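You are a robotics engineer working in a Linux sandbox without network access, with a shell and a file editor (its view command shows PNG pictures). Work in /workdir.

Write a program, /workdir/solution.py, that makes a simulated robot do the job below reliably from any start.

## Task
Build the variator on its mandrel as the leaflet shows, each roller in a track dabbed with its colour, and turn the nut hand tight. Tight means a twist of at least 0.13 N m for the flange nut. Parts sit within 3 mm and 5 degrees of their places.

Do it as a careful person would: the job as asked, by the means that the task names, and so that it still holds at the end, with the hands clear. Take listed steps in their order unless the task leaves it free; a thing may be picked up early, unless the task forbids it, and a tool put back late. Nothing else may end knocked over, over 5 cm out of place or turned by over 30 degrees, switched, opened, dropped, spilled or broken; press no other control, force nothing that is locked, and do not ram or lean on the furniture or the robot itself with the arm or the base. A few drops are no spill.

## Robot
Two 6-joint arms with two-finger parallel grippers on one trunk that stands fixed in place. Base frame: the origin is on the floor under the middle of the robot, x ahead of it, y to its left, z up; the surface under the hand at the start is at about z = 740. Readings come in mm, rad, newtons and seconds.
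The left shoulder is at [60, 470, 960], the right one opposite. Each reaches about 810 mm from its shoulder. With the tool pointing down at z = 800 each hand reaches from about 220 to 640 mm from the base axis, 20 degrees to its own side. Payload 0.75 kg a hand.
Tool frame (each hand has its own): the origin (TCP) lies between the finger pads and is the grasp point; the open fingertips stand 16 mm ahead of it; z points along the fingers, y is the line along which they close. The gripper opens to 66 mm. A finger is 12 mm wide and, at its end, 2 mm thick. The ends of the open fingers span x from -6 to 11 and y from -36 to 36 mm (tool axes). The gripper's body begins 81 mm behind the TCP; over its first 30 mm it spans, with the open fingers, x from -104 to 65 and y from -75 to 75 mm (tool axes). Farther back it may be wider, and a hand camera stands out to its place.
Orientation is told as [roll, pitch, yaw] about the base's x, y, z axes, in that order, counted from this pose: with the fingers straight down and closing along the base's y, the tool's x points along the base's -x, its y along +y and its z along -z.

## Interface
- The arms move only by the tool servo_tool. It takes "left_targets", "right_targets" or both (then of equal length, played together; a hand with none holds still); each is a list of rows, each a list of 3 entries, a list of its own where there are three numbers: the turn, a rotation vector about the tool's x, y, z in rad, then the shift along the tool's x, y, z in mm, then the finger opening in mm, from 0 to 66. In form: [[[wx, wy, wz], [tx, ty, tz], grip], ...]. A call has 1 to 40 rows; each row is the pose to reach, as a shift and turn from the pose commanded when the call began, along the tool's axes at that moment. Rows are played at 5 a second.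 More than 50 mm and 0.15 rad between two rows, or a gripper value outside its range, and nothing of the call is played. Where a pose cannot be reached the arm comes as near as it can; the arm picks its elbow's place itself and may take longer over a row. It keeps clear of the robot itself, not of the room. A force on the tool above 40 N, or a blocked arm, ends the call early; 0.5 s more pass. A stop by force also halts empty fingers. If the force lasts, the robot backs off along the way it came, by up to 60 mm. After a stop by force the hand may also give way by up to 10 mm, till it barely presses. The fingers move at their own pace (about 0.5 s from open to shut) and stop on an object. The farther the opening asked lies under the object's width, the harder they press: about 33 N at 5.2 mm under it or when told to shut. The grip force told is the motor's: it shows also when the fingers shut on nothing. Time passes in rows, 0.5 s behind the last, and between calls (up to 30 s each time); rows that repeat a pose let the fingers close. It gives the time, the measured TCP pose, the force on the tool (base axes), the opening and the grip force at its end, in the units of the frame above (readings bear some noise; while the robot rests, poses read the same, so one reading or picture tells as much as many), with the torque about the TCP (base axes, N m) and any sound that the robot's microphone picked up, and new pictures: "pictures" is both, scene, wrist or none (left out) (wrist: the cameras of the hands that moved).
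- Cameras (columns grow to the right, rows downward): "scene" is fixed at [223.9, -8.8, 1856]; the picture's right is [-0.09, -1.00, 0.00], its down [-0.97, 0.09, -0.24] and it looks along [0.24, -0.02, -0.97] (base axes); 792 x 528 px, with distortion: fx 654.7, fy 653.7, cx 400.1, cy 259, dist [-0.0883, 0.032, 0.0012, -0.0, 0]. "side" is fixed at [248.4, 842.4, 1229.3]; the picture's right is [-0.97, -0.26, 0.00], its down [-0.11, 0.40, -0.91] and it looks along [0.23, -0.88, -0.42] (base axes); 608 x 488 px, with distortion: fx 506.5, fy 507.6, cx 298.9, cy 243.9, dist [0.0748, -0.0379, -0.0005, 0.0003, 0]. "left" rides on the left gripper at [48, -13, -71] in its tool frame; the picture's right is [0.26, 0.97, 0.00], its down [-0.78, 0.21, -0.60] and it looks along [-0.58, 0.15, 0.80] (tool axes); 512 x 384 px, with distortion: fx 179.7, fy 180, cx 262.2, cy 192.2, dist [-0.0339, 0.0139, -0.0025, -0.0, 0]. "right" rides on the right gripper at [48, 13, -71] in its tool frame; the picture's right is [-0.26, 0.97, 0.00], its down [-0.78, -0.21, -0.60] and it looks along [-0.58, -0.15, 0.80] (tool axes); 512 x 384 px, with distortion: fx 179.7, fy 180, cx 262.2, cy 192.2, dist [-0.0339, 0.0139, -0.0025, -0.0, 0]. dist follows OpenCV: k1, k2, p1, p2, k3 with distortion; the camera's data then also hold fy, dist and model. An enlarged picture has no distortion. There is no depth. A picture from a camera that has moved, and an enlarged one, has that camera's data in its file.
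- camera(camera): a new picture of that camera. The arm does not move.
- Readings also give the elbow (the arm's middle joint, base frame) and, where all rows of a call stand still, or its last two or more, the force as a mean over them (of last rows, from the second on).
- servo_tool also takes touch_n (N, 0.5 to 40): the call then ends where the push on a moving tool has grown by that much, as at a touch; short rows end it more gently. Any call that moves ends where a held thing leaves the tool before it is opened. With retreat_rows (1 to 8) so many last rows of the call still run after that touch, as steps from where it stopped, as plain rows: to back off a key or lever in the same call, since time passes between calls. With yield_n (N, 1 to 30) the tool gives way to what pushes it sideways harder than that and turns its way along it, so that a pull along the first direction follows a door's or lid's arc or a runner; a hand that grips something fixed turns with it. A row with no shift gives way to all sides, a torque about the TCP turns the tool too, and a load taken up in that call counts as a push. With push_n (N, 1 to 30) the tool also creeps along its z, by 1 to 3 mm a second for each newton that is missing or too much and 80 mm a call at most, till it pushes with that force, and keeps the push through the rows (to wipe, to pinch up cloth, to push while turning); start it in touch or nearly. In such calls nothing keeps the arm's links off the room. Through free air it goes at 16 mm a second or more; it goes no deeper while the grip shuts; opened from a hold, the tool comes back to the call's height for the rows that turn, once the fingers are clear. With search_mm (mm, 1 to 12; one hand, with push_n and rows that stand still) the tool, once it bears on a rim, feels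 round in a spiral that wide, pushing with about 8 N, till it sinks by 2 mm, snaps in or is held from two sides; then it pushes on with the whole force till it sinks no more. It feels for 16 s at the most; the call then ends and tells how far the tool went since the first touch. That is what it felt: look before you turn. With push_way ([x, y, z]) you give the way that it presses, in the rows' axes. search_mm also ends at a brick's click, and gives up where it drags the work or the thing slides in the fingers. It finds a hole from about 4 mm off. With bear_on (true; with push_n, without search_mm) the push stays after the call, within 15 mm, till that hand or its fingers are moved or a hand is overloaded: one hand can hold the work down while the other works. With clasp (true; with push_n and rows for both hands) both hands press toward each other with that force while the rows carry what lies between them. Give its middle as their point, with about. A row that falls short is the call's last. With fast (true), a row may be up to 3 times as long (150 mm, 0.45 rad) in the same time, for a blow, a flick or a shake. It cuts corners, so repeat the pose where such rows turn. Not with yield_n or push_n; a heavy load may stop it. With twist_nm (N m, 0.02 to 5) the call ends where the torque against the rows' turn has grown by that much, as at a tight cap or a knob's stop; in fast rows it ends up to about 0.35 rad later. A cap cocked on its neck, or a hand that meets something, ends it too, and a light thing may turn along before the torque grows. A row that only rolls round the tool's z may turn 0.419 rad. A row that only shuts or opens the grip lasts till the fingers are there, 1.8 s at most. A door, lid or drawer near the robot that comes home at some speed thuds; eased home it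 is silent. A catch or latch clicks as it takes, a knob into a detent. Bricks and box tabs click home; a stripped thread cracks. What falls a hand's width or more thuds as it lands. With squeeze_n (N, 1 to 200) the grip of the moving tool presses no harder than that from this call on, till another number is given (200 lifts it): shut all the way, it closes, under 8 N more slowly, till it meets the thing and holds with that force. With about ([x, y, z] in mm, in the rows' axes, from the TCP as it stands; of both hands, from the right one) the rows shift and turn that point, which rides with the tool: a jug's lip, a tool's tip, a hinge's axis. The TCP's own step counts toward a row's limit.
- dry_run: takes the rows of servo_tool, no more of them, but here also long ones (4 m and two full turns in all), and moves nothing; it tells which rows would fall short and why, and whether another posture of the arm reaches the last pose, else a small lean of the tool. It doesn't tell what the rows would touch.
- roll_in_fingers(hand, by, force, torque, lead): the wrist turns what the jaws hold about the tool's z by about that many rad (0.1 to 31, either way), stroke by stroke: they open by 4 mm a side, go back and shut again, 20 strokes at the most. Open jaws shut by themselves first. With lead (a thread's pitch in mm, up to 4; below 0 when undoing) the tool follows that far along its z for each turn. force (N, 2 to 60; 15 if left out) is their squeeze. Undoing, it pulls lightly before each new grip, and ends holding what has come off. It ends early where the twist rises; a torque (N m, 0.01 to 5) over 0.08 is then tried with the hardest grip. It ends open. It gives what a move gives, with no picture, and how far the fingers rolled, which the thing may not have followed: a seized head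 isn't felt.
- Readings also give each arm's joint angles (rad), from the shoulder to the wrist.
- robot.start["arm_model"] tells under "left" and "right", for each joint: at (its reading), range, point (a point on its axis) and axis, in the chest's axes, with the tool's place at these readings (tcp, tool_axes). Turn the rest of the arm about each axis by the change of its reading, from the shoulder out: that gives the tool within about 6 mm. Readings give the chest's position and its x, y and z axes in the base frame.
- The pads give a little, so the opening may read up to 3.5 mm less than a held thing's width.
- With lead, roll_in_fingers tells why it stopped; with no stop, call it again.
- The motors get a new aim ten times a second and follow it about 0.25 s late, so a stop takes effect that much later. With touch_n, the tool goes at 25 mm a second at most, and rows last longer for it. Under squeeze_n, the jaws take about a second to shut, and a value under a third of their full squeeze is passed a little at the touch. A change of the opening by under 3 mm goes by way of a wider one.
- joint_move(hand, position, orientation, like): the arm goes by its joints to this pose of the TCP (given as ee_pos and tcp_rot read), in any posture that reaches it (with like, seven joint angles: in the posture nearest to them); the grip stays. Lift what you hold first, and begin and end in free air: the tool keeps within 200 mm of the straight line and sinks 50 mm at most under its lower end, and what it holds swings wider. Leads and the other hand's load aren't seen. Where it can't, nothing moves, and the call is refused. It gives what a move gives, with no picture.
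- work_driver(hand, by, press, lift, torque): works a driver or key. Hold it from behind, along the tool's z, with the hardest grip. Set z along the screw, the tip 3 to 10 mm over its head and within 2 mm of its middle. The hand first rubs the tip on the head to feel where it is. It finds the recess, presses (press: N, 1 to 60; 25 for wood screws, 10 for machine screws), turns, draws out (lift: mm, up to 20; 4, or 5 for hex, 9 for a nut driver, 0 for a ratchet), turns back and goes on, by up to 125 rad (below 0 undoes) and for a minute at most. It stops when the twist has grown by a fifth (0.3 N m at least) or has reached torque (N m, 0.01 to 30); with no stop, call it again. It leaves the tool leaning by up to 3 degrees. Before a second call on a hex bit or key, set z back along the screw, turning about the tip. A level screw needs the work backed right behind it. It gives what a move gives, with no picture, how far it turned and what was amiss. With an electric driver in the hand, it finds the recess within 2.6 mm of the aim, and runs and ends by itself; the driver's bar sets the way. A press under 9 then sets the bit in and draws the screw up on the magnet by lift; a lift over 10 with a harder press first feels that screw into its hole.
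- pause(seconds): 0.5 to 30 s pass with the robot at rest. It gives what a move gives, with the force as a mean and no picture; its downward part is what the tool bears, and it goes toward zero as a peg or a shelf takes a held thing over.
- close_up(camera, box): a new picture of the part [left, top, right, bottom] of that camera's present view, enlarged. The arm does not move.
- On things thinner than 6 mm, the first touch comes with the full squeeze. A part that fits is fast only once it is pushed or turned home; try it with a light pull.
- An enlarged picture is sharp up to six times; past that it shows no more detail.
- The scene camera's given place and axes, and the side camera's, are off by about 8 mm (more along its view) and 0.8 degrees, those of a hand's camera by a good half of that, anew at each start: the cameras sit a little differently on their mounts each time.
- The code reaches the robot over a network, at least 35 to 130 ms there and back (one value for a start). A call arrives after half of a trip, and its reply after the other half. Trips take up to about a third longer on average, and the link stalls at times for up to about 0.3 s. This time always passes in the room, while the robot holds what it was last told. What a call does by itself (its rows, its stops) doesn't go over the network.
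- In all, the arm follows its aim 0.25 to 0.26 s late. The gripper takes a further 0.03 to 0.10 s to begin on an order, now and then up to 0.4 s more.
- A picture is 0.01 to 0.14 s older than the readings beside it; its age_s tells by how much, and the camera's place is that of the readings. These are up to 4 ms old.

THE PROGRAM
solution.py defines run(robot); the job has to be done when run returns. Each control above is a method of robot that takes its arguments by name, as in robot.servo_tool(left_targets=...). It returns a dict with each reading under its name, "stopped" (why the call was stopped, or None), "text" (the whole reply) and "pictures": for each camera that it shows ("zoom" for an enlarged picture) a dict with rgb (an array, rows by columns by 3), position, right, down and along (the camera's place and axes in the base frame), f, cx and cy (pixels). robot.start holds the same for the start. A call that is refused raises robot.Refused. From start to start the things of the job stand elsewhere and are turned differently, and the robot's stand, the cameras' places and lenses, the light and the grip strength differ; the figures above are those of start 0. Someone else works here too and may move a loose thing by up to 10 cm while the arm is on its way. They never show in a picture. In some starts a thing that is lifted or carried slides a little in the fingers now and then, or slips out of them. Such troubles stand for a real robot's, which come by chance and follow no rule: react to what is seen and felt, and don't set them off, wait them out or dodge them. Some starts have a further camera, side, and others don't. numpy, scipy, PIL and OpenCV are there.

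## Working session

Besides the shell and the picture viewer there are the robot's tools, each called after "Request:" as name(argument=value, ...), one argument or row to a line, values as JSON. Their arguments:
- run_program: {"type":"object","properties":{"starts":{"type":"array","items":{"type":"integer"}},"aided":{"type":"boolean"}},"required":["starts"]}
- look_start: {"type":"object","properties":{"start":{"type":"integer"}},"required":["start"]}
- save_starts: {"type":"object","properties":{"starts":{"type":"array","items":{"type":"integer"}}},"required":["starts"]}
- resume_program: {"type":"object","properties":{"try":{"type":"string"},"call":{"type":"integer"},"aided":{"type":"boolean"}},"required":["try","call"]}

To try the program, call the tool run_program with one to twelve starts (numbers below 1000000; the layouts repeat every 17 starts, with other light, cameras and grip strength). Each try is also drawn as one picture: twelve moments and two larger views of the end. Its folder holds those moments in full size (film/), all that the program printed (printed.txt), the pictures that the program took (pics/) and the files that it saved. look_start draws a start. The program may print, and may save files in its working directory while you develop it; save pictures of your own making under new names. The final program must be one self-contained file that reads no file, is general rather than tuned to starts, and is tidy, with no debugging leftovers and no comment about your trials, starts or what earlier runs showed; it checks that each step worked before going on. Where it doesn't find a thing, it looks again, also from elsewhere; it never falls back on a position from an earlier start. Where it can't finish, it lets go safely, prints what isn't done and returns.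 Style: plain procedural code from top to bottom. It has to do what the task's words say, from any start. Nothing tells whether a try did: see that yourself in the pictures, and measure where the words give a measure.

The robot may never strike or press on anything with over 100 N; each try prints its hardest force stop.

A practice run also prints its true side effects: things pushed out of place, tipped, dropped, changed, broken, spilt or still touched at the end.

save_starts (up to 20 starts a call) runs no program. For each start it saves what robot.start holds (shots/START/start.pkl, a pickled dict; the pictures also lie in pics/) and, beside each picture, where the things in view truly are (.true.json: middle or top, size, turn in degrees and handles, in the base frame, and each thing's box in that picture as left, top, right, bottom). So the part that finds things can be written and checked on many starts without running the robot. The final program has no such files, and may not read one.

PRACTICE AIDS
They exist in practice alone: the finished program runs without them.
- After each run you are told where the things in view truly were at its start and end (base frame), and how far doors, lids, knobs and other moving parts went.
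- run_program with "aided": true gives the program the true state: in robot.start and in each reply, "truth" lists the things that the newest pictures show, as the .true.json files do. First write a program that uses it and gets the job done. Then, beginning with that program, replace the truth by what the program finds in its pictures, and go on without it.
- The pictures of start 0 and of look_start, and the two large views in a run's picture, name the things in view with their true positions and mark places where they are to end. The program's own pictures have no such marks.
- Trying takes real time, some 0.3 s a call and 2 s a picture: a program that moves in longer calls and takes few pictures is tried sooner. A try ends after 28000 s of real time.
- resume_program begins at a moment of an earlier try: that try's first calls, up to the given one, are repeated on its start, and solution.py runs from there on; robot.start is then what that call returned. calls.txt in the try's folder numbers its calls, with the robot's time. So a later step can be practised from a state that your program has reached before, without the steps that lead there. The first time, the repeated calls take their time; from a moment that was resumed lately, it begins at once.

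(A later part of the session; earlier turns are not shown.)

```bash
cd /workdir; cat dev/g_survey.py dev/h_find.py
```

```text
# ---------------------------------------------------------------- a map of the table

MAP = dict(T=pose([520, 50, TABLE + 20009], [[0, -1, 0], [-1, 0, 0], [0, 0, -1]]), f=10000.0, c=np.array([270.0, 165.0]))
SURVEY = dict(left=((350, 380, 0, -5), (380, 190, -20, -10), (490, 420, 10, -5), (510, 160, -40, 5)),
              right=((360, -290, 10, -10), (340, -100, 0, -10), (520, -350, 20, -5), (520, -110, 50, 15)))
TILES = ([85, 0, 285, 150], [240, 0, 440, 150], [85, 115, 285, 265], [240, 115, 440, 265])


def map_of(views):
    """Blends views into one picture of the table from straight above, 2 mm to the pixel."""
    cells = on_level(MAP, np.stack(np.meshgrid(np.arange(0, 544, 4) + 1.5, np.arange(0, 332, 4) + 1.5), -1), TABLE + 9)
    fine = on_level(MAP, np.stack(np.meshgrid(np.arange(544), np.arange(332)), -1), TABLE + 9)
    total, weights = np.zeros((2, 332, 544, 3)), np.zeros((2, 332, 544, 1))
    for v in views:
        seen = in_sight(place_view(v), cells.reshape(-1, 3), []).reshape(cells.shape[:2]).astype(np.uint8)
        inside = np.clip(cv2.distanceTransform(seen, cv2.DIST_L2, 3) - 1, 0, 5) ** 2
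        steep = unit(v["T"][:3, 3] - cells)[..., 2].clip(0) ** 16
        weight = cv2.resize(inside * steep, (544, 332))[..., None]
        total[HANDS.index(v["hand"])] += weight * sample(v, project(v, fine)[0])
        weights[HANDS.index(v["hand"])] += weight
    both = (weights[..., 0] > 0.3).all(0)
    left, right = total[:, both] / weights[:, both] + 1
    cast = np.sqrt(np.median(left / right, 0))
    rgb = np.minimum((total[0] / cast + total[1] * cast) / (weights.sum(0) + 1e-12), 255)
    chart = make_view(dict(rgb=rgb, f=MAP["f"], cx=MAP["c"][0], cy=MAP["c"][1]), MAP["T"])
    return dict(chart, points=fine, grain=0.5, covered=weights.sum(0)[..., 0] > 0)


def overview():
    """Pictures of the whole table from above."""
    views = []
    for h in HANDS:
        for x, y, yaw, tilt in SURVEY[h]:
            note_mount(h, travel(h, pose([x, y, 1000], tool_axes(np.radians(yaw), np.radians(tilt))), pictures="wrist"))
            views += [zoom(h, box) for box in TILES]
            if not CAL[h].get("fingers"):
                shots = []
                for opening in (14, 40, 66):
                    set_fingers(h, opening)
                    shots.append(zoom(h, [152, 130, 372, 295]))
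                CAL[h]["fingers"] = fit_mount(h, shots)
    return views


def peaks(value, apart, most):
    """The table's points at the highest peaks of a map, at least so many mm apart."""
    value, found = value.astype(np.float32), []
    while len(found) < most and value.max() > 0:
        y, x = np.unravel_index(value.argmax(), value.shape)
        found.append(on_level(MAP, [x, y], TABLE + 9))
        cv2.circle(value, (int(x), int(y)), int(apart / 2), 0, -1)
    return found


def tint(rgb):
    """Colour without brightness: red against green and blue against green."""
    logs = np.log(np.asarray(rgb, np.float32) + 4)
    return logs[..., [0, 2]] - logs[..., 1:2]


def mat_tint(chart):
    X = chart["points"]
    return np.median(tint(chart["rgb"] / 64)[chart["covered"] & (X[..., 0] > 380) & (np.abs(X[..., 1]) < 450) & (tint(chart["rgb"] / 64)[..., 0] < -0.15)], 0)


def mandrel_spots(chart):
    """Where the map shows the most blue in a ring as large as the mandrel's base."""
    colour = tint(chart["rgb"] / 64)
    blue = (colour[..., 1] > mat_tint(chart)[1] + 0.33) & (colour[..., 0] < -0.1)
    r = np.hypot(*np.mgrid[-45:46, -45:46]) * 2
    share = cv2.filter2D(blue.astype(np.float32), -1, ((r > 50) & (r < 88)).astype(np.float32))
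    X = chart["points"]
    return peaks(share * (X[..., 0] > 270) * (X[..., 0] < 740), 120, 3)


def leaning(T, angle, pivot, count=4):
    """The pose and its like, tipped by the angle to several sides."""
    return [T] + [nudge(T, np.r_[0, 0, 0, angle * rz(2 * np.pi * k / count)[0]], pivot) for k in range(count)]


def sight_mandrel(v, T, reach):
    """Looks for the mandrel's round part in one view, then for its base; gives score, pose and weights."""
    m, middle = MANDREL["shape"], T[:3, 3] + 50 * UP
    on_base = m["X"][:, 2] < 20
    top, base = (dict(m, X=m["X"][k], D=m["D"][k], sides=sides) for k, sides in ((~on_base, m["sides"]), (on_base, m["sides"][:0])))
    guesses = [shifted(L, k * (middle - v["T"][:3, 3])) for L in leaning(T, 0.07, middle) for k in (-0.07, -0.025, 0.025, 0.07)]
    starts = [T] + [G for _, G in search(v, top, guesses, reach, shrink=4)[:4]]
    R, score, count, H = max((fit([v], top, G, spread(10, 10, 4, 1), sigmas=(7, 5, 3.5, 2.5, 1.5, 1)) for G in starts), key=lambda f: f[1] * (f[2] > 80))
    turns = search(v, base, [R @ pose(R=rz(a)) for a in np.radians(np.arange(-90, 90, 3))], 2, shrink=4)
    fits = [fit([v], m, G, spread(10, 10, 4, 5), sigmas=(5, 3.5, 2.5, 1.5, 1, 1)) for G in [R] + [G for _, G in turns[:2]]]
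    R, score, count, H = max(fits, key=lambda f: f[1])
    return score * (count > 120), R, H


def learn_arms(chart):
    """Each hand looks at the mandrel from several sides; this tells both its place and the errors of the arms."""
    spots = mandrel_spots(chart)
    for h in HANDS:
        earlier, good = [], 0
        while good < 4 and len(earlier) < 9:
            known = MANDREL["T"] is not None
            X = MANDREL["T"][:3, 3] + 45 * UP if known else spots[len(earlier) // 2 % len(spots)] + 35 * UP
            _, T = viewpoint(h, X, 235, 850 if good > 1 else 935, earlier, spare=20 if good > 1 else 40)
            earlier.append(T)
            note_mount(h, travel(h, T, pictures="wrist"))
            v = look(h, X, 105 if good else 150)
            score, T, H = sight_mandrel(v, MANDREL["T"] if known else pose(X - 44 * UP), 30 if good > 1 else 75)
            note("mandrel", v, [(MANDREL["shape"], T)], score)  #D
            if score > 0.62:
                MANDREL["T"] = MANDREL["T"] if known else T
                note_sighting(MANDREL, v, T, H)
                calibrate()
                good += 1
        if good < 2:
            raise Setback("the mandrel was not found")


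def find_boards(views):
    """Finds the boards and the leaflet; the boards' edges also refine what is known of the arms."""
    chart = map_of(views)
    yaws = np.radians(np.arange(-21, 22, 3))
    for h, y in zip(HANDS, (330, -210)):
        board = BOARDS[h]
        T = search(chart, board["shape"], [pose([500, y, TABLE], rz(a)) for a in yaws], 170, shrink=1, most=200)[0][1]
        board["T"] = fit([chart], board["shape"], T, spread(10, 0.01, 0.01, 5), sigmas=(3, 2, 1.5, 1))[0]
        for v in views:
            T, score, count, H = fit([v], board["shape"], board["T"], spread(4, 4, 0.7, 1), others(board), sigmas=(3, 2, 1.5, 1))
            if score > 0.6 and count > 60:
                note_sighting(board, v, T, H)
    calibrate()
    chart = map_of(views)
    LEAFLET["T"] = search(chart, LEAFLET["shape"], [pose([720, 60, TABLE], rz(a)) for a in np.radians(np.arange(-22, 23, 2))], 150, shrink=1, most=200)[0][1]
    return chart


# ---------------------------------------------------------------- finding the parts

def colour_of(v, m, T):
    """The colour of what a view shows within a shape's outline."""
    middle, eye = apply(T, m["middle"]), v["T"][:3, 3]
    grid = np.stack(np.meshgrid(*[np.linspace(-1, 1, 26)] * 2), -1).reshape(-1, 2) * m["radius"]
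    across = np.linalg.svd((middle - eye)[None])[2][1:]
    X = middle + grid @ across
    X = X[hidden(m, apply(inv(T), eye + 2 * (X - eye)), apply(inv(T), eye), 0.6)]
    X = X[in_sight(v, X, [])]
    return np.median(sample(v, project(v, X)[0][None])[0], 0) if len(X) else np.zeros(3)


def views_of(views, X, radius, most=2):
    """The views that show the surroundings of a point, the steepest first."""
    ring = X + radius * np.array([(0, 0, 0), (1, 0, 0), (0, 1, 0), (-1, 0, 0), (0, -1, 0)])
    rated = [(in_sight(v, ring, []).mean() * 3 + unit(v["T"][:3, 3] - X)[2], k) for k, v in enumerate(views)]
    return [views[k] for rating, k in sorted(rated, reverse=True)[:most] if rating > 1.8]


def table_mask(chart):
    """Which cells of the map belong to the table top."""
    mat = (np.linalg.norm(tint(chart["rgb"] / 64) - mat_tint(chart), axis=2) < 0.17) & chart["covered"]
    count, labels, stats, _ = cv2.connectedComponentsWithStats(cv2.morphologyEx(mat.astype(np.uint8), cv2.MORPH_OPEN, np.ones((5, 5))))
    points = [np.argwhere(labels == k)[:, ::-1] for k in range(1, count) if stats[k, 4] > 0.15 * stats[1:, 4].max()]
    points += [project(MAP, apply(b["T"], b["shape"]["hull"]))[0] for b in BOARDS.values()]
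    return cv2.fillConvexPoly(np.zeros(mat.shape, np.uint8), cv2.convexHull(np.vstack(points).astype(np.int32)), 1)


def unexplained(chart):
    """How much each cell of the map looks like a small thing that is not known yet."""
    logs = np.log(chart["rgb"].astype(np.float32) / 64 + 25)
    gx, gy = cv2.Sobel(logs, -1, 1, 0), cv2.Sobel(logs, -1, 0, 1)
    free = cv2.erode(table_mask(chart) * chart["covered"], np.ones((7, 7)))
    behind = apply(inv(LEAFLET["T"]), chart["points"])
    free[(behind[..., 0] > 20) & (np.abs(behind[..., 1]) < 209 + 0.7 * behind[..., 0])] = 0
    for m, T in others(*BOARDS.values()):
        X = apply(T, m["hull"])
        hull = cv2.convexHull(project(MAP, X)[0].round().astype(np.int32))
        cv2.polylines(cv2.fillConvexPoly(free, hull, 0), [hull], True, 0, int(3 + 0.12 * min(X[:, 2].max() - TABLE, 70)))
    for h, board in BOARDS.items():
        for x, y, r, z in PEGS[h] + [(x * side, y, 4, 9) for x in range(116, 141, 6) for side in (-1, 1) for y in (-110, 110)]:
            cv2.circle(free, tuple(project(MAP, apply(board["T"], [x, y, 9]))[0].round().astype(int).tolist()), int(r / 2 + z / 10 + 1), 0, -1)
    xx, yy, xy = (cv2.GaussianBlur((a * b).sum(2) * free, (0, 0), 3.5) for a, b in ((gx, gx), (gy, gy), (gx, gy)))
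    return np.sqrt(np.maximum((xx + yy) / 2 - np.hypot((xx - yy) / 2, xy), 0)) * free


def rest_guesses(k, X):
    """The ways in which a kind of part may lie at a spot."""
    stands = [BOARDS[h]["T"] @ home for h in HANDS for kept, home in STANDS[h] if kept is k]
    return ([resting(k["shape"], rz(np.radians(yaw)) @ R, X) for R, yaws in k["rests"] for yaw in yaws]
            + [T @ pose(R=rz(np.radians(yaw))) for T in stands if np.linalg.norm((T[:3, 3] - X)[:2]) < 30 for yaw in k["rests"][0][1][:4]])


def pixels_per_mm(v, T):
    return v["f"] / np.linalg.norm(v["T"][:3, 3] - T[:3, 3])


def best_fit(views, m, starts, solids, belief, expected=None, share=0.65):
    """Fits a shape from each of the starts; gives the best score and pose. It scores less if not that share of it is in sight."""
    sigmas = np.clip(np.array([1.3, 0.9, 0.55, 0.3, 0.15, 0.15]) * pixels_per_mm(views[0], starts[0]), [3, 2, 1.5, 1.2, 1, 1], 10)
    fits = [fit(views, m, T, belief, solids, sigmas, expected) for T in starts]
    open_view = dict(T=views[0]["T"], f=1, c=9, size=99, fingers=[])
    full = [share * len(seen_edges(open_view, m, f[0])[0]) for f in fits]
    return max(((score * min(1, count / max(n, 20)), T) for (T, score, count, _), n in zip(fits, full)), key=lambda f: f[0])


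def match(views, k, guesses, reach, solids):
    """The best of the guesses about a part, each slid up to reach mm and fitted: (score, pose)."""
    views = [without_edges_of(v, solids) for v in views]
    v, m = views[0], k["shape"]
    shrink = int(np.clip(round(pixels_per_mm(v, guesses[0]) * (1.6 if k["leans"] else 0.6)), 1, 6))
    found = search(v, m, guesses, reach, solids, shrink)
    if k["leans"]:
        tipped = [L for _, T in found[:3] for a in (0.5, 1.1) for L in leaning(T, a * k["leans"], apply(T, m["middle"]), 6)[1:]]
        tipped = [resting(m, L[:3, :3], apply(L, m["middle"])) for L in tipped]
        found = sorted(found + search(v, m, tipped, 12, solids, shrink), key=lambda f: -f[0])
    sides = {}
    for T in [T for _, T in found] or guesses[:1]:
        sides.setdefault(tuple(T[2, :3].round()), []).append(T)
    fits = [(*best_fit(views, m, starts[:n], solids, spread(5, 0.08, 0.1, 15)), starts) for starts, n in zip(sides.values(), (5, 3, 2))]
    # A nut on its head shows only circles, and these also fit one that stands upright.
    *firm, starts = max(fits, key=lambda f: f[0] - 0.15 * (k is NUT and f[1][2, 2] < -0.9))
    loose = best_fit(views, m, [firm[1]] + starts[:3], solids, spread(5, 4, 8, 15))
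    score, T = loose if loose[0] > firm[0] + (0 if k["leans"] else 0.15 if k is ROLLER else 0.07) else firm
    X, middle = apply(T, m["hull"]), apply(T, m["middle"])
    sunk, sight = max(0, (ground(middle[None])[0] - X[:, 2]).max()) * (not k["leans"]), v["T"][:3, 3] - middle
    T = shifted(T, sight * sunk / sight[2])
    return score * (1 - np.mean(gaps(apply(T, m["X"]), solids, floor=False) < -1.5)) ** 2, T


def read_colour(rgb):
    """Blue or yellow."""
    return "blue" if rgb[2] > rgb[0] else "yellow"


def adopt(k, T, v):
    """Takes a fitted pose as that of a missing part of its kind."""
    colour = read_colour(colour_of(v, k["shape"], T)) if k is ROLLER else None
    missing = [p for p in parts_of(k) if p["T"] is None]
    part = next((p for p in missing if p["colour"] == colour), missing[0])
    part.update(T=T, colour=colour)


def missing_kinds():
    return [k for k in KINDS if any(p["T"] is None for p in parts_of(k))]


def examine(X, radius, kinds):
    """Takes a close look at a spot, and notes the missing part that lies there; a doubtful match has to hold from a second side."""
    size, earlier = max(k["shape"]["radius"] for k in kinds), []
    if all(viewpoint(h, X, 150 + size, 830)[1] is None for h in HANDS):
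        return
    v = look(go_to_see(X, 150 + size, earlier), X, radius + size + 5)
    results = [(*match([v], k, rest_guesses(k, X), radius + 0.4 * k["shape"]["radius"], others()), k) for k in kinds]
    score, T, k = max(results, key=lambda r: r[0])
    note("examine " + k["name"], v, [(k["shape"], T)], [r[0] for r in results], X=X, kinds=[k["name"] for k in kinds], radius=radius)  #D
    if 0.5 < score < 0.7:
        X = apply(T, k["shape"]["middle"])
        second = look(go_to_see(X, 130 + size, earlier), X, k["shape"]["radius"] + 15)
        score, T = match([second, v], k, [T] + rest_guesses(k, X), 8, others())
        note("examine2 " + k["name"], second, [(k["shape"], T)], score)  #D
    if score > 0.55:
        adopt(k, T, v)


def check_stands(views):
    for h in HANDS:
        for k, home in STANDS[h]:
            T = BOARDS[h]["T"] @ home
            if not is_any(k, *missing_kinds()) or any(p["T"] is not None and np.linalg.norm(p["T"][:3, 3] - T[:3, 3]) < 10 for p in PARTS):
                continue
            near = views_of(views, T[:3, 3], 20)
            score, T = best_fit(near, k["shape"], [T @ pose(R=rz(np.radians(a))) for a in k["rests"][0][1][:4]], others(), spread(1.5, 0.08, 0.1, 2))
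            note("stand " + k["name"], None, [], score)  #D
            if score > 0.42:
                adopt(k, T, near[0])
            elif is_any(k, *missing_kinds()):
                examine(T[:3, 3], 8, [k])


def find_parts(views, chart, most=20):
    """Looks closely at whatever the map shows that could be a missing part."""
    for k in [k for k in missing_kinds() if k["leans"]]:
        spots, rated = peaks(cv2.GaussianBlur(unexplained(chart), (0, 0), 13), 100, 2), []
        spots += [search(chart, k["shape"], [pose([500, y, TABLE + 5], rz(a)) for a in np.radians(range(0, 120, 15))], 230)[0][1][:3, 3]
                  for y in (380, 100, -180, -400)]
        for X in spots:
            near = views_of(views, X + 20 * UP, 50)
            if near and all(np.linalg.norm(X - T[:3, 3]) > 8 for _, T in rated):
                rated.append(match(near, k, rest_guesses(k, X), 30, others()))
        rated.sort(key=lambda r: -r[0])
        note("map " + k["name"], None, [], rated[0][0])  #D
        if rated[0][0] > 0.56:
            adopt(k, rated[0][1], views_of(views, rated[0][1][:3, 3], 50)[0])
        for X in [rated[0][1][:3, 3]] + spots:
            if is_any(k, *missing_kinds()):
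                examine(X, 30, [k])
    unseen = np.ones(chart["covered"].shape, np.uint8)
    note("map", chart, [], 0)  #D
    while most > 0 and any(not k["leans"] for k in missing_kinds()):
        spots = peaks(unexplained(chart) * unseen, 30, min(most, sum(p["T"] is None for p in PARTS)))
        most -= max(len(spots), 1)
        for X in sorted(spots, key=lambda X: X[1] * (1 if is_parked("left") else -1)):
            cv2.circle(unseen, tuple(project(MAP, X)[0].round().astype(int).tolist()), 10, 0, -1)
            kinds = [k for k in missing_kinds() if not k["leans"]]
            if kinds and gaps(X[None], [(p["shape"], p["T"]) for p in PARTS if p["T"] is not None])[0] > 2:
                examine(X, 20, kinds)


def survey():
    views = overview()
    learn_arms(map_of(views))
    chart = find_boards(views)
    W["table"] = cv2.distanceTransform(table_mask(chart), cv2.DIST_L2, 3) * 2
    check_stands(views)
    find_parts(views, chart)
```

```bash
cd /workdir; cat dev/h_plan.py
```

```text
# ---------------------------------------------------------------- choosing grips, and stops on the way

LEG = 10.0
EYE = np.array([48.0, 0.0, -71.0])
COLUMN = np.array([0, 3, 7, 12, 18, 26, 36, 48, 62, 78, 95])


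def column(T, rise):
    return shifted(T, np.append(COLUMN[COLUMN < rise], rise)[:, None] * UP)


def rate_grips(states, holds, floors, rise):
    """The cost for each hand, pose of a part and grip; infinite out of reach or where the hand would meet the floor."""
    T = states[:, None] @ np.array([g["G"] for g in holds])
    corners = np.array([[(x, y, z) for x, z, half in ((-1.3, 15.2, 2), (8.7, 15.2, 2), (62, -66, 0), (-99, -97, 0), (0, -77, 76))
                         for y in (-half - g["width"] / 2 * (z > 0), half + g["width"] / 2 * (z > 0))] for g in holds])
    ok = (T[..., 2, 2] < -0.45) & (np.einsum("snj,nkj->snk", T[..., 2, :3], corners).min(2) + T[..., 2, 3] > floors[:, None])
    cost = np.full((2,) + ok.shape, np.inf)
    for i, h in enumerate(HANDS):
        cost[i][ok] = np.maximum(strain(h, T[ok]), strain(h, shifted(T[ok], rise * UP)))
    return cost


def room_to_take(part, lying, T, grip):
    """What it costs to take a part that lies so at the tool pose T, and how wide the fingers can open for it."""
    around = others(part)
    if clearance(T, hand_points(grip["width"]), around) > 0:
        for margin, cost in ((6, 0), (4, 0.5), (2.2, 1.5)):
            points, poses = hand_points(grip["width"] + 2 * margin), column(T, 40)
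            if clearance(poses, points, around + [(part["shape"], lying)]) > 0:
                loose = [(p["shape"], p["T"]) for p in PARTS if p is not part and p["T"] is not None and not p["seated"]]
                return cost + 2 * (clearance(poses, points, loose, floor=False) < 2), grip["width"] + 2 * margin
    return np.inf, None


def room_to_leave(part, T, grip, rise):
    """What it costs to let go of a part at the tool pose T, how far above it that has to be, and how wide the fingers can open."""
    around = others(part)
    for margin, cost in ((4, 0), (1.7, 0.6)):
        points = np.vstack([hand_points(grip["width"]), hand_points(grip["width"] + 2 * margin)[:-len(BODY)]])
        lift = next((z for z in range(6) if clearance(shifted(T, z * UP), points, around) > 0), None)
        if lift is not None and clearance(column(shifted(T, lift * UP), rise), points, around) > 0:
            blind = hidden(MANDREL["shape"], apply(inv(MANDREL["T"]) @ T, grip["pad"][None]), apply(inv(MANDREL["T"]) @ T, EYE), -5)[0]
            return cost + 0.3 * lift + 3 * (blind and is_any(part["kind"], ROLLER, SLIDER)), dict(lift=lift, release=grip["width"] + 2 * margin)
    return np.inf, {}


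def free_spots(part):
    """Places spread over the table where a part can be put down between two grips."""
    x, y = (a.ravel() for a in np.meshgrid(np.arange(290, 620, 15.0), np.arange(-390, 440, 15.0)))
    X, size = np.stack([x, y, 0 * x], 1), part["shape"]["radius"]
    X[:, 2] = ground(X)
    u = project(MAP, X)[0].round().astype(int)
    room = np.minimum(gaps(X + 4 * UP, others(part, *BOARDS.values()), 90, floor=False), W["table"][u[:, 1], u[:, 0]] - 8)
    for h, board in BOARDS.items():
        Y = apply(inv(board["T"]), X)[:, :2]
        edge = np.abs((np.abs(Y) - [140, 110]).max(1))
        room = np.minimum(room, np.min([edge + 10] + [np.hypot(*(Y - (x, y)).T) - r + 8 for x, y, r, _ in PEGS[h]], 0))
    spots = []
    for anchor in ((360, 0), (460, 0), (400, 170), (400, -170), (430, 330), (430, -330)):
        merit = np.minimum(room - size, 55) - 0.3 * np.hypot(x - anchor[0], y - anchor[1]) - 8 * (X[:, 2] > TABLE)
        k = np.where(room > size + 12, merit, -np.inf).argmax()
        if room[k] > size + 12 and all(np.linalg.norm(X[k] - s) > 45 for s in spots):
            spots.append(X[k])
    return spots


def stops_for(part):
    """The poses in which a part may lie on the way, those in which it may be let go, and which of the first each of the second leads to."""
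    k, m = part["kind"], part["shape"]
    lying, let_go, leads, costs = [], [], [], []
    yaws = pose(R=rz(np.radians(np.arange(0, 360, 30 if len(k["rests"]) > 1 else 120))))
    for X in free_spots(part):
        for n, (R, _) in enumerate(k["rests"]):
            tips = [turn(a * axis) for a in k["tips"] * (n == 0) if a for axis in np.vstack([np.eye(3)[:2], -np.eye(3)[:2]])]
            poses = [pose(X) @ yaws @ pose(-X) @ resting(m, tip @ R, X) for tip in [LEVEL] + tips]
            leads += [len(yaws) * len(lying) + np.arange(len(yaws))] * len(poses)
            costs += [np.full(len(yaws), 2 * (n > 0) + 5 * np.linalg.norm(rotvec(tip))) for tip in [LEVEL] + tips]
            lying.append(poses[0])
            let_go += poses
    return [np.concatenate(a) if a else None for a in (lying, let_go, leads, costs)]


def rise_over(k):
    """How far above its seat a part hovers before it is lowered."""
    return 22 + k["mouth"] - k["seat"] if is_any(k, ROLLER, SLIDER) else 156 - k["seat"]


def plan(part, goals, held=None):
    """The best way to bring a part to one of the goals; gives its first leg, with the cost of the whole.

    held: the hand and the grip, if the part is in one already."""
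    direct = cheapest_way(part, goals, held, False)
    return direct if direct["cost"] < 2 * LEG else min(direct, cheapest_way(part, goals, held, True), key=lambda way: way["cost"])


def cheapest_way(part, goals, held, with_stops):
    k = part["kind"]
    holds = k["grips"] + ([held[1]] if held else [])
    goals = (np.array(goals)[:, None] @ k["same"]).reshape(-1, 4, 4)
    starts, ends, leads, costs = part["T"][None], goals, np.zeros(0, int), np.zeros(0)
    take = rate_grips(starts, holds, np.array([TABLE]), 40)
    leave = rate_grips(goals, holds, np.full(len(goals), TABLE), rise_over(k))
    if with_stops:
        lying, let_go, leads, costs = stops_for(part)
        if lying is None:
            return dict(cost=np.inf)
        take = np.concatenate([take, rate_grips(lying, holds, ground(lying[:, :3, 3]), 40)], 1)
        leave = np.concatenate([leave, rate_grips(let_go, holds, ground(let_go[:, :3, 3]) - 3, 40)], 1)
        starts, ends = np.concatenate([starts, lying]), np.concatenate([goals, let_go])
    take += LEG + np.array([g["cost"] for g in holds])
    if held:
        take[:, 0], take[:, :, -1] = np.inf, np.inf
        take[HANDS.index(held[0]), 0, -1] = LEG
    G, checked = np.array([g["G"] for g in holds]), {}
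    for _ in range(600):
        worth = np.r_[np.zeros(len(goals)), np.full(len(leads), np.inf)]
        for _ in range(4 if with_stops else 1):
            onward = (leave + worth[:, None]).min(1)
            value = (take + onward[:, None]).min((0, 2))
            used, worth = worth, np.r_[worth[:len(goals)], value[1 + leads] + costs]
        if not np.isfinite(value[0]):
            break
        legs, s, changed = [], 0, False
        while not changed and len(legs) < 5:
            i, g = np.unravel_index((take[:, s] + onward).argmin(), onward.shape)
            e = (leave[i, :, g] + used).argmin()
            if ("take", s, g) not in checked:
                cost, checked["take", s, g] = (0, None) if held and s == 0 else room_to_take(part, starts[s], starts[s] @ G[g], holds[g])
                take[:, s, g] += cost
                changed |= cost > 0
            if ("leave", e, g) not in checked:
                T = ends[e] @ G[g]
                cost, how = room_to_leave(part, T, holds[g], rise_over(k) if e < len(goals) else 40)
                alike = [(e, g)] if e >= len(goals) else np.argwhere(np.abs((goals[:, None, :3] @ G[:, :, 2:]) - T[:3, 2:]).max((2, 3)) < 0.01)
                for e2, g2 in alike:
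                    if ("leave", e2, g2) not in checked and holds[g2]["width"] == holds[g]["width"] and abs((ends[e2] @ G[g2])[:3, 1] @ T[:3, 1]) > 0.999:
                        checked["leave", e2, g2] = how
                        leave[:, e2, g2] += cost
                changed |= cost > 0
            legs.append(dict(checked["leave", e, g], hand=HANDS[i], grip=holds[g], opening=checked["take", s, g], to=ends[e], home=e < len(goals)))
            if e < len(goals):
                break
            s = 1 + leads[e - len(goals)]
        if not changed:
            return dict(legs[0], cost=value[0], legs=legs)
    return dict(cost=np.inf)


def plan_fetch(part):
    """A rough grip from any side, just to bring a part that no proper grip can take into the open."""
    holds, X = [], apply(part["T"], part["shape"]["X"])
    X = X[X[:, 2] > X[:, 2].max() - 9]
    for R in rz(np.radians(np.arange(0, 360, 5))):
        across = X @ R[:, 1]
        a, b = (X[across * side > (across * side).max() - 0.7].mean(0) for side in (-1, 1))
        if np.ptp(across) < 50:
            cost = 0.5 * np.linalg.norm(np.cross(b - a, R[:, 1]))
            holds += grips(np.ptp(across), (a + b) / 2, 3, TILTS, R, cost=cost)
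            holds += grips(np.ptp(across), (a + b) / 2 + UP, 1.5, (40, 44, 47, 49, 51, 53, 55), R, cost=cost + 3)
    holds = [dict(g, G=inv(part["T"]) @ g["G"], rough=True) for g in holds]
    best = dict(cost=np.inf)
    if holds:
        costs = rate_grips(part["T"][None], holds, np.array([TABLE]), 40)[:, 0] + [g["cost"] for g in holds]
        for i, g in zip(*np.unravel_index(np.argsort(costs, None), costs.shape)):
            if costs[i, g] >= best["cost"]:
                break
            cost, opening = room_to_take(part, part["T"], part["T"] @ holds[g]["G"], holds[g])
            if costs[i, g] + cost < best["cost"]:
                best = dict(cost=costs[i, g] + cost, hand=HANDS[i], grip=holds[g], opening=opening, part=part)
    return best


def goals_for(part):
    """Where on the mandrel a part may go now."""
    k, M = part["kind"], MANDREL["T"]
    if not is_any(k, ROLLER, PLATE, SLIDER):
        return [M @ pose([0, 0, k["seat"]], rz(a)) for a in np.radians(np.arange(0, 120, 15) if k is PULLEY else [0])]
    face = parts_of(PULLEY)[0]
    axis = pose(np.append(face["T"][:2, 3], M[2, 3]), rz(yaw_of(face["T"])))
    if k is PLATE:
        return [pose(M[:3, 3] + k["seat"] * UP, axis[:3, :3])]
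    if k is ROLLER:
        places = [axis @ pose(R=rz(a)) @ pose([31.2, 0, k["seat"]], ALONG_Y) for a, dab in zip(TRACKS, face["dabs"]) if dab == part["colour"]]
    else:
        places = [axis @ pose(R=rz(n * THIRD)) @ pose([44, 0, k["seat"]]) for n in range(3)]
    return [T for T in places if all(np.linalg.norm(T[:3, 3] - p["T"][:3, 3]) > 15 for p in parts_of(k) if p["seated"])]


def yaw_of(T):
    return np.arctan2(T[1, 0], T[0, 0])


def about_shaft(angle):
    return pose(MANDREL["T"][:3, 3]) @ pose(R=rz(angle)) @ pose(-MANDREL["T"][:3, 3])


def turning_parts():
    return [p for p in PARTS if p["seated"] and is_any(p["kind"], PULLEY, ROLLER, PLATE, SLIDER)]


def spin_model(angle):
    for p in turning_parts():
        p["T"] = about_shaft(angle) @ p["T"]


def next_move(k):
    """The best thing to do for the parts of a kind that are not yet seated: a leg for one of them, or a turn of the pulley first."""
    waiting = sorted((p for p in parts_of(k) if not p["seated"] and p["T"] is not None), key=lambda p: -np.linalg.norm(p["T"][:2, 3] - MANDREL["T"][:2, 3]))
    if k is ROLLER:
        waiting = list({p["colour"]: p for p in waiting}.values())
    options = [dict(plan(p, goals_for(p)), part=p) for p in waiting if goals_for(p)]
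    best = min(options, key=lambda o: o["cost"], default=dict(cost=np.inf))
    if is_any(k, ROLLER, SLIDER) and best["cost"] > 2 * LEG:
        centre = MANDREL["T"][:3, 3]
        for h in HANDS:
            facing = np.arctan2(*(SHOULDER[h] - centre)[1::-1])
            angle, _ = min(((wrap(facing - np.arctan2(*(T[:3, 3] - centre)[1::-1])), n) for n, p in enumerate(waiting) for T in goals_for(p)), key=lambda a: abs(a[0]))
            if abs(angle) > 0.1 and np.linalg.norm((SHOULDER[h] - centre)[:2]) < 740:
                spin_model(angle)
                cost = min(plan(p, goals_for(p))["cost"] for p in waiting if goals_for(p)) + 0.6 * LEG
                spin_model(-angle)
                if cost < best["cost"]:
                    best = dict(cost=cost, turn=angle)
    return best if best["cost"] < np.inf else min(map(plan_fetch, waiting), key=lambda way: way["cost"])


def plan_stroke(part, holds, angle, hands=HANDS):
    """A grip with which a hand can turn a part on the shaft by as much of the angle as possible."""
    angles = np.linspace(0, angle, int(abs(angle) / 0.085) + 2)
    arcs = (about_shaft(angles) @ part["T"])[:, None] @ np.array([g["G"] for g in holds])
    options = []
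    for h in hands:
        cost = np.maximum(strain(h, arcs), strain(h, shifted(arcs, 35 * UP)))
        count = np.isfinite(np.cumsum(cost, 0)).sum(0)
        options += [(cost[:n, g].mean() - 12 * abs(angles[n - 1]) + 2 * is_parked(h), h, g, n) for g, n in enumerate(count) if n > 1]
    still = others(part, *turning_parts()) if part["kind"] is not NUT else others(part)
    for _, h, g, n in sorted(options)[:300]:
        cost, opening = room_to_take(part, part["T"], arcs[0, g], holds[g])
        if cost < np.inf and clearance(arcs[:n, g], hand_points(opening), still) > 0:
            return dict(hand=h, grip=holds[g], opening=opening, angle=angles[n - 1])
    raise Setback("no way to turn the " + part["kind"]["name"])
```

```bash
cd /workdir; cat dev/i_do.py
```

```text
# ---------------------------------------------------------------- watching the parts and the work

def alike(k, poses, T):
    """Of the poses and those that look the same for a kind of part, the one nearest to T."""
    poses = (np.reshape(poses, (-1, 1, 4, 4)) @ k["same"]).reshape(-1, 4, 4)
    best = poses[np.linalg.norm(mismatch(T, poses, k["shape"]["middle"]) * [1, 1, 1, 20, 20, 20], axis=1).argmin()]
    return best @ pose(R=rz(yaw_of(inv(best) @ T))) if k["round"] else best


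def apart(part, T):
    """By how many mm a pose differs from the one believed for a part."""
    return np.linalg.norm(mismatch(part["T"], T, part["shape"]["middle"]) * [1, 1, 1, 25, 25, 25])


def see_loose(h, part):
    """Looks at a part that lies under the hand and corrects its pose; gives by how much."""
    k, X = part["kind"], middle_of(part)
    v = look(h, X, k["shape"]["radius"] + 12)
    score, T = match([v], k, [part["T"]], 8, others(part))
    if score < 0.62:
        score, T = max((score, T), match([v], k, rest_guesses(k, X), 14, others(part)), key=lambda r: r[0])
    note("loose " + k["name"], v, [(k["shape"], T)], score)  #D
    if score < 0.48:
        part.update(T=None, last=X)
        raise Setback("the " + k["name"] + " is not where it was")
    T = alike(k, T, part["T"])
    say("  moved", mismatch(part["T"], T, k["shape"]["middle"]) * [1, 1, 1, 57, 57, 57])  #D
    change, part["T"] = apart(part, T), T
    return change


def see_held(h):
    """Looks how the part sits in the fingers; gives by how much that differs from what was believed."""
    part = ARM[h]["held"]
    k, m = part["kind"], part["shape"]
    part["T"] = here(h) @ part["in_hand"]
    v = look(h, middle_of(part), m["radius"] + 7)
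    part["T"], solids = v["tool"] @ part["in_hand"], others(part)
    axes = np.kron(np.eye(2), v["tool"][:3, :3])
    belief = axes @ np.diag(1 / np.r_[1.5, 0.4, 1.5, np.radians([2, 8, 3])] ** 2) @ axes.T
    starts = [part["T"] @ pose(R=rz(np.radians(a))) for a in ((0, -5, 5) if k is GEAR else (0,))]
    score, T = best_fit([v], m, starts, solids, belief, share=0.4)
    for pivots, reach in ((np.arange(-30, 31, 5), 6), (np.arange(-105, 106, 7.5), 12)):
        if score < 0.55:
            pad = apply(v["tool"], part["grip"]["pad"])
            guesses = [nudge(G, np.r_[0, 0, 0, a * v["tool"][:3, 1]], pad) for G in starts for a in np.radians(pivots)]
            found = [G for _, G in search(v, m, guesses, reach, solids, 3)[:6]] or starts
            better, G = best_fit([v], m, found, solids, belief / 4, share=0.4)
            if better > max(score + 0.03, 0.35 + 0.01 * min(apart(part, alike(k, G, part["T"])), 15)):
                score, T = better, G
    note("held " + k["name"], v, [(m, T)], score)  #D
    part["unseen"] = (part["unseen"] + 1) * (score < 0.35)
    if part["unseen"]:
        return 0.0
    T = alike(k, T, part["T"])
    say("  slid", mismatch(part["in_hand"], inv(v["tool"]) @ T, m["middle"]) * [1, 1, 1, 57, 57, 57], "width", ARM[h]["width"])  #D
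    change = apart(part, T)
    part.update(T=T, in_hand=inv(v["tool"]) @ T)
    part["grip"] = dict(part["grip"], G=inv(part["in_hand"]))
    return change


def move_with(thing, T, riders):
    step = T @ np.linalg.inv(thing["T"])
    for t in [thing] + riders:
        t["T"] = step @ t["T"]


def move_work(T):
    """Takes the mandrel, with all that is on it, to stand at T."""
    move_with(MANDREL, T, [p for p in PARTS if p["seated"]])


def see_work(h):
    """Looks at the mandrel and what turns on it, and corrects the poses of those that are in sight."""
    v, scores = look(h, apply(MANDREL["T"], [0, 0, 70]), 85), []
    for thing in [MANDREL] + [p for p in PARTS if p["seated"] and is_any(p["kind"], PULLEY, PLATE)]:
        m, solids = thing["shape"], others(thing)
        if len(seen_edges(v, m, thing["T"], solids)[0]) < 60:
            continue
        if thing is MANDREL:
            score, T = best_fit([v], m, [thing["T"]], solids, spread(1, 0.2, 0.03, 1), share=0)
        else:
            score, T = best_fit([v], m, [thing["T"] @ pose(R=rz(a)) for a in np.radians([0, -3, 3, -7, 7])], solids, spread(0.6, 0.2, 0.3, 5), share=0)
        note("work " + thing.get("kind", dict(name="mandrel"))["name"], v, [(m, T)], score)  #D
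        say("  off", mismatch(thing["T"], T, np.zeros(3)) * [1, 1, 1, 57, 57, 57])  #D
        scores.append(score)
        if score > 0.45 and thing is MANDREL:
            move_work(T)
        elif score > 0.45:
            off = (T - MANDREL["T"])[:3, 3] * [1, 1, 0]
            move_work(shifted(MANDREL["T"], unit(off) * max(np.linalg.norm(off) - 0.8, 0)))
            move_with(thing, T, [p for p in parts_of(ROLLER if thing["kind"] is PULLEY else SLIDER) if p["seated"]])
    if max(scores, default=1) < 0.45:
        W["work in doubt"] = True
        raise Setback("the mandrel is not where it was")
    return v


def read_dabs():
    """Notes which colour each track of the seated pulley face is dabbed with."""
    face, blueness, earlier = parts_of(PULLEY)[0], np.zeros(6), []
    while np.count_nonzero(blueness) < 5 and len(earlier) < 4:
        v = see_work(go_to_see(middle_of(face), 190, earlier, 900))
        for n, a in enumerate(TRACKS):
            X = apply(face["T"] @ pose(R=rz(a)), DAB + 2.2 * np.array([(0, 0, 0), (0, 1, 0), (0, -1, 0), (0.74, 0, 0.68), (-0.74, 0, -0.68)]) + 0.2 * UP)
            X = X[in_sight(v, X, others())]
            if len(X) > 1:
                blueness[n] += np.diff(tint(np.median(sample(v, project(v, X)[0][None])[0], 0)))[0]
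    say("dabs", blueness)  #D
    face["dabs"] = ["blue" if b > np.median(blueness) else "yellow" for b in blueness]


def is_home(k, T, goal):
    miss = mismatch(goal, alike(k, T, goal), k["shape"]["middle"])
    askew = np.linalg.norm(miss[3:] if k is SLIDER else np.cross(T[:3, 2], goal[:3, 2]))
    return np.hypot(*miss[:2]) < 3 and abs(miss[2]) < 2.5 and askew < 0.11


def see_seated(h, part, felt):
    """Looks whether a part has reached its seat. One look will do if the hand has felt it go down, else it takes two sides."""
    k, m = part["kind"], part["shape"]
    goal, earlier, views = part["goal"], [here(h)], []
    for n in range(3):
        if n or not felt:
            h = go_to_see(apply(goal, m["middle"]), 130 + m["radius"], earlier)
        if is_any(k, ROLLER, SLIDER):
            see_work(h)
            goal = alike(k, goals_for(part), goal)
        X, solids = apply(goal, m["middle"]), others(part)
        views.insert(0, look(h, X, m["radius"] + (12 if felt and not n else 35)))
        shrink, score = int(np.clip(pixels_per_mm(views[0], goal) * 0.6, 1, 6)), 0
        if felt:
            starts = [goal @ pose(R=rz(a)) for a in (0, -0.06, 0.06)]
            starts += [T for _, T in search(views[0], m, starts[:1], 2.5, solids, shrink)]
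            score, T = best_fit(views[:1], m, starts, solids, spread(1, 1, 0.7, 5), share=0.25)
        if n and not (score > 0.45 and is_home(k, T, goal)):
            guesses = [L for z in np.arange(0, k["mouth"] - k["seat"] + 5, 4) for L in leaning(shifted(goal, z * UP), 0.3, X + z * UP)]
            starts = [goal] + [T for _, T in search(views[0], m, guesses, 10, solids, shrink)[:6]]
            score, T = best_fit(views, m, starts, solids, spread(3, 3, 8, 15), share=0.25)
            part["T"] = T if score > 0.55 else None
        if score:  #D
            note("seated " + k["name"], views[0], [(m, T)], score)  #D
            say("  off", mismatch(goal, T, m["middle"]) * [1, 1, 1, 57, 57, 57])  #D
        if score > (0.56 if n and k is SLIDER else 0.45) and is_home(k, T, goal):
            return part.update(T=T, seated=True)


# ---------------------------------------------------------------- handling the parts

def rise(h, height, **options):
    return go(h, plumb(h, here(h), height)[1:], stride=15, **options)


def descend(h, T, point, near=1.3, above=1.5, then_creep=False):
    """Brings the tool down to a pose, and tries anew where it lands too far to the side or above.

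    Before creeping on, a pent-up force in the joints counts as a miss too, since it pushes the tool aside when they break loose."""
    for n in range(6):
        miss = settle(h, T, point)
        aside = np.hypot(*miss[:2]) + then_creep * 0.2 * max(np.hypot(*ARM[h]["force"][:2]) - 4, 0)
        say("  settled", miss, ARM[h]["force"])  #D
        if aside < near + 0.15 * n and -above - 0.15 * n < miss[2] < 1.5 + 0.25 * n:
            return
    if miss[2] < -above - 1.5:
        raise Setback("the hand met something on its way down")


def creep(h, point, to, guided=(0, 0), via=None):
    """Lets a point of the tool creep down toward a place till it meets something; gives how far above the place it ends.

    guided: between these heights above the place it goes on even where it is slowed."""
    arm = ARM[h]
    while True:
        at, lead = apply(here(h), point), arm["lead"]
        left = at[2] - to[2]
        way = via - at if via is not None and at[2] > via[2] + 6 else np.append((to - at)[:2], -np.clip(left, 15, 25))
        rows = int(np.clip(left / 3 + 2, 3, 8 if left < guided[1] else 4))
        go_on(stay(h, rows, push_n=4.5, push_way=(unit(way) @ forward(h, arm["q"] + lead)[:3, :3]).tolist()))
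        arm["lead"] = lead
        went = at[2] - apply(here(h), point)[2]
        say("  crept to", apply(here(h), point) - to, "force", arm["force"])  #D
        if left - went < -1.5 or went < (0.4 if guided[0] < left - went < guided[1] else 1.4 * rows - 1):
            return left - went


def close_on(h, grip):
    set_fingers(h, 0)
    say("  closed", ARM[h]["width"], "for", grip["width"])  #D
    if not (2 if "rough" in grip else grip["width"] - 4.5) < ARM[h]["width"] < grip["width"] + 2.5:
        raise Setback("the fingers did not close on the part")


def way_out(part):
    """The shift to the side that a part needs before it can be lifted past its neighbours."""
    solids = [(p["shape"], p["T"]) for p in PARTS if p is not part and p["T"] is not None and not p["seated"]]
    shifts = [np.zeros(3)] + [8 * rz(a)[:, 0] for a in np.arange(8) * np.pi / 4]
    room = [clearance(shifted(part["T"], d + np.arange(2, 30, 1.5)[:, None] * UP), part_points(part), solids, floor=False) for d in shifts]
    return shifts[0 if room[0] > 0 else np.argmax(room)]


def pick(part, leg):
    """Takes a part up, unless a close look shows that it needs another grip."""
    h, grip = leg["hand"], leg["grip"]
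    ARM[h]["grip"] = min(leg["opening"], 66)
    travel(h, within_reach(h, shifted(part["T"] @ grip["G"], 40 * UP)))
    if see_loose(h, part) > 3.5:
        return
    descend(h, part["T"] @ grip["G"], grip["pad"])
    close_on(h, grip)
    in_hand = inv(here(h)) @ part["T"]
    in_hand[1, 3] = inv(grip["G"])[1, 3]
    part.update(in_hand=in_hand, grip=grip, width=ARM[h]["width"], origin=middle_of(part), goal=None, unseen=0)
    ARM[h]["held"] = part
    aside = way_out(part)
    if aside.any():
        go(h, [joints_for(h, shifted(here(h), aside + UP))], stride=4)
    rise(h, 35)
    if "rough" not in grip:
        see_held(h)


def let_go(h, opening, height):
    part, ARM[h]["held"] = ARM[h]["held"], None
    if part:
        part.update(T=None, last=apply(here(h) @ part["in_hand"], part["shape"]["middle"]))
    set_fingers(h, opening)
    reply = follow(h, plumb(h, here(h), height)[1:], stride=15)
    if reply["stopped"]:
        get_clear()


def put_aside(part, leg):
    """Puts the held part down on the table, to be taken up another way."""
    h, k = leg["hand"], part["kind"]
    part["goal"] = None
    travel(h, within_reach(h, shifted(leg["to"] @ inv(part["in_hand"]), 35 * UP)))
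    if see_held(h) > 3.5:
        return
    point = apply(part["in_hand"], k["shape"]["middle"])
    descend(h, shifted(leg["to"] @ inv(part["in_hand"]), (leg["lift"] + 1.3) * UP), point, 2.5)
    let_go(h, leg["release"], 40)
    R = min((leg["to"][:3, :3] @ R.T for R, _ in k["rests"]), key=lambda R: -R[2, 2])
    part["T"] = resting(k["shape"], turn(np.cross(R[:, 2], UP)) @ leg["to"][:3, :3], part["last"])


def put_down(h):
    """Feels what a hand holds down onto a free spot of the table, however it hangs in the fingers."""
    part = ARM[h]["held"]
    pad, opening, options = part["grip"]["pad"], min(ARM[h]["width"] + 9, 66), []
    below = (apply(here(h), pad) - apply(here(h) @ part["in_hand"], part["shape"]["hull"]))[:, 2].max()
    for X in free_spots(part) or [part["origin"]]:
        for n, R in enumerate((here(h)[:3, :3], DOWN)):
            for T in [pose(X + below * UP - R @ pad, R) for R in rz(np.arange(12) * np.pi / 6) @ R]:
                options.append((strain(h, column(T, 60)).max() + 15 * n, T))
    options = sorted((o for o in options if o[0] < np.inf), key=lambda o: o[0])
    if not options:
        raise Setback("no place to put the " + part["kind"]["name"] + " down")
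    T = next((T for _, T in options if clearance(column(T, 60), hand_points(opening), others(part), floor=False) > 0), options[0][1])
    travel(h, shifted(T, (part["shape"]["radius"] + 10) * UP))
    creep(h, pad, apply(T, pad) - below * UP)
    let_go(h, opening, 50)
    part["goal"] = None


def lower_onto(h, part, goal, offset):
    """Lowers the held part toward its goal, aimed off by an offset outward and sideways; gives how far above the goal it stops."""
    k, m = part["kind"], part["shape"]
    foot = apply(inv(goal), np.append(apply(goal, m["middle"])[:2], apply(goal, m["hull"])[:, 2].min()))
    outward = unit((apply(goal, foot) - MANDREL["T"][:3, 3]) * [1, 1, 0] + [1e-3, 0, 0])
    offset = offset[0] * outward + offset[1] * np.cross(UP, outward)
    over, notch = shifted(goal, offset + (k["mouth"] - k["seat"] + 2.5) * UP), None
    if k is SLIDER:
        plate = parts_of(PLATE)[0]["T"]
        over = shifted(over, -0.8 * outward)
        goal = alike(k, [plate @ pose(R=rz(n * THIRD)) @ pose([44.5, 0, k["seat"] - PLATE["seat"]]) for n in range(3)], goal)
        notch = apply(goal, foot) + offset + 7.5 * UP
    descend(h, over @ inv(part["in_hand"]), apply(part["in_hand"], foot), 0.6 if is_any(k, ROLLER, SLIDER) else 1, 5, True)
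    return creep(h, apply(part["in_hand"], foot), apply(goal, foot), (k["drop"], k["mouth"] - k["seat"] - 5), notch)


def fit_on(part, leg):
    """Lowers the held part onto its seat and lets it go; where it catches, tries a little to the side."""
    h, k = leg["hand"], part["kind"]
    part["goal"] = leg["to"]
    for n, offset in enumerate(((0, 0), (0, 0), (0, 0.7), (0, -0.7), (-1, 0), (1, 0), (0, 1.4), (0, -1.4))):
        travel(h, within_reach(h, shifted(leg["to"] @ inv(part["in_hand"]), rise_over(k) * UP)))
        slid = see_held(h)
        see_work(h)
        goal = part["goal"] = alike(k, goals_for(part), leg["to"])
        if part["unseen"] > 1:
            break
        if slid > 3.5 or np.linalg.norm((goal - leg["to"])[:3, 3]) > 5:
            return
        left = lower_onto(h, part, goal, offset)
        say("  left", left, "lift", leg["lift"])  #D
        if left < k["drop"] or (n > 3 and left < leg["lift"] + 1.5):
            let_go(h, leg["release"], max(40, 150 + TABLE - apply(here(h), part["grip"]["pad"])[2]))
            see_seated(h, part, True)
            if not part["seated"]:
                raise Setback("the " + k["name"] + " is not in its seat")
            return
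    put_down(h)
    raise Setback("the " + k["name"] + " does not go down")


def spin(angle):
    """Turns the pulley face on its boss, so that the next place to fill comes within reach."""
    plate = parts_of(PLATE)[0]
    part, holds = (plate, PLATE["grips"]) if plate["seated"] else (parts_of(PULLEY)[0], RIM_GRIPS)
    stroke = plan_stroke(part, holds, angle)
    h, grip = stroke["hand"], stroke["grip"]
    say("spin", h, np.degrees(stroke["angle"]), "of", np.degrees(angle))  #D
    ARM[h]["grip"] = stroke["opening"]
    travel(h, within_reach(h, shifted(part["T"] @ grip["G"], 35 * UP)))
    see_work(h)
    descend(h, part["T"] @ grip["G"], grip["pad"])
    close_on(h, grip)
    start = here(h)
    go(h, list(joints_for(h, about_shaft(np.linspace(0, stroke["angle"], int(abs(stroke["angle"]) / 0.07) + 2)[1:]) @ start)))
    spin_model(yaw_of(here(h) @ inv(start)))
    let_go(h, stroke["opening"], 35)
    see_work(h)
```

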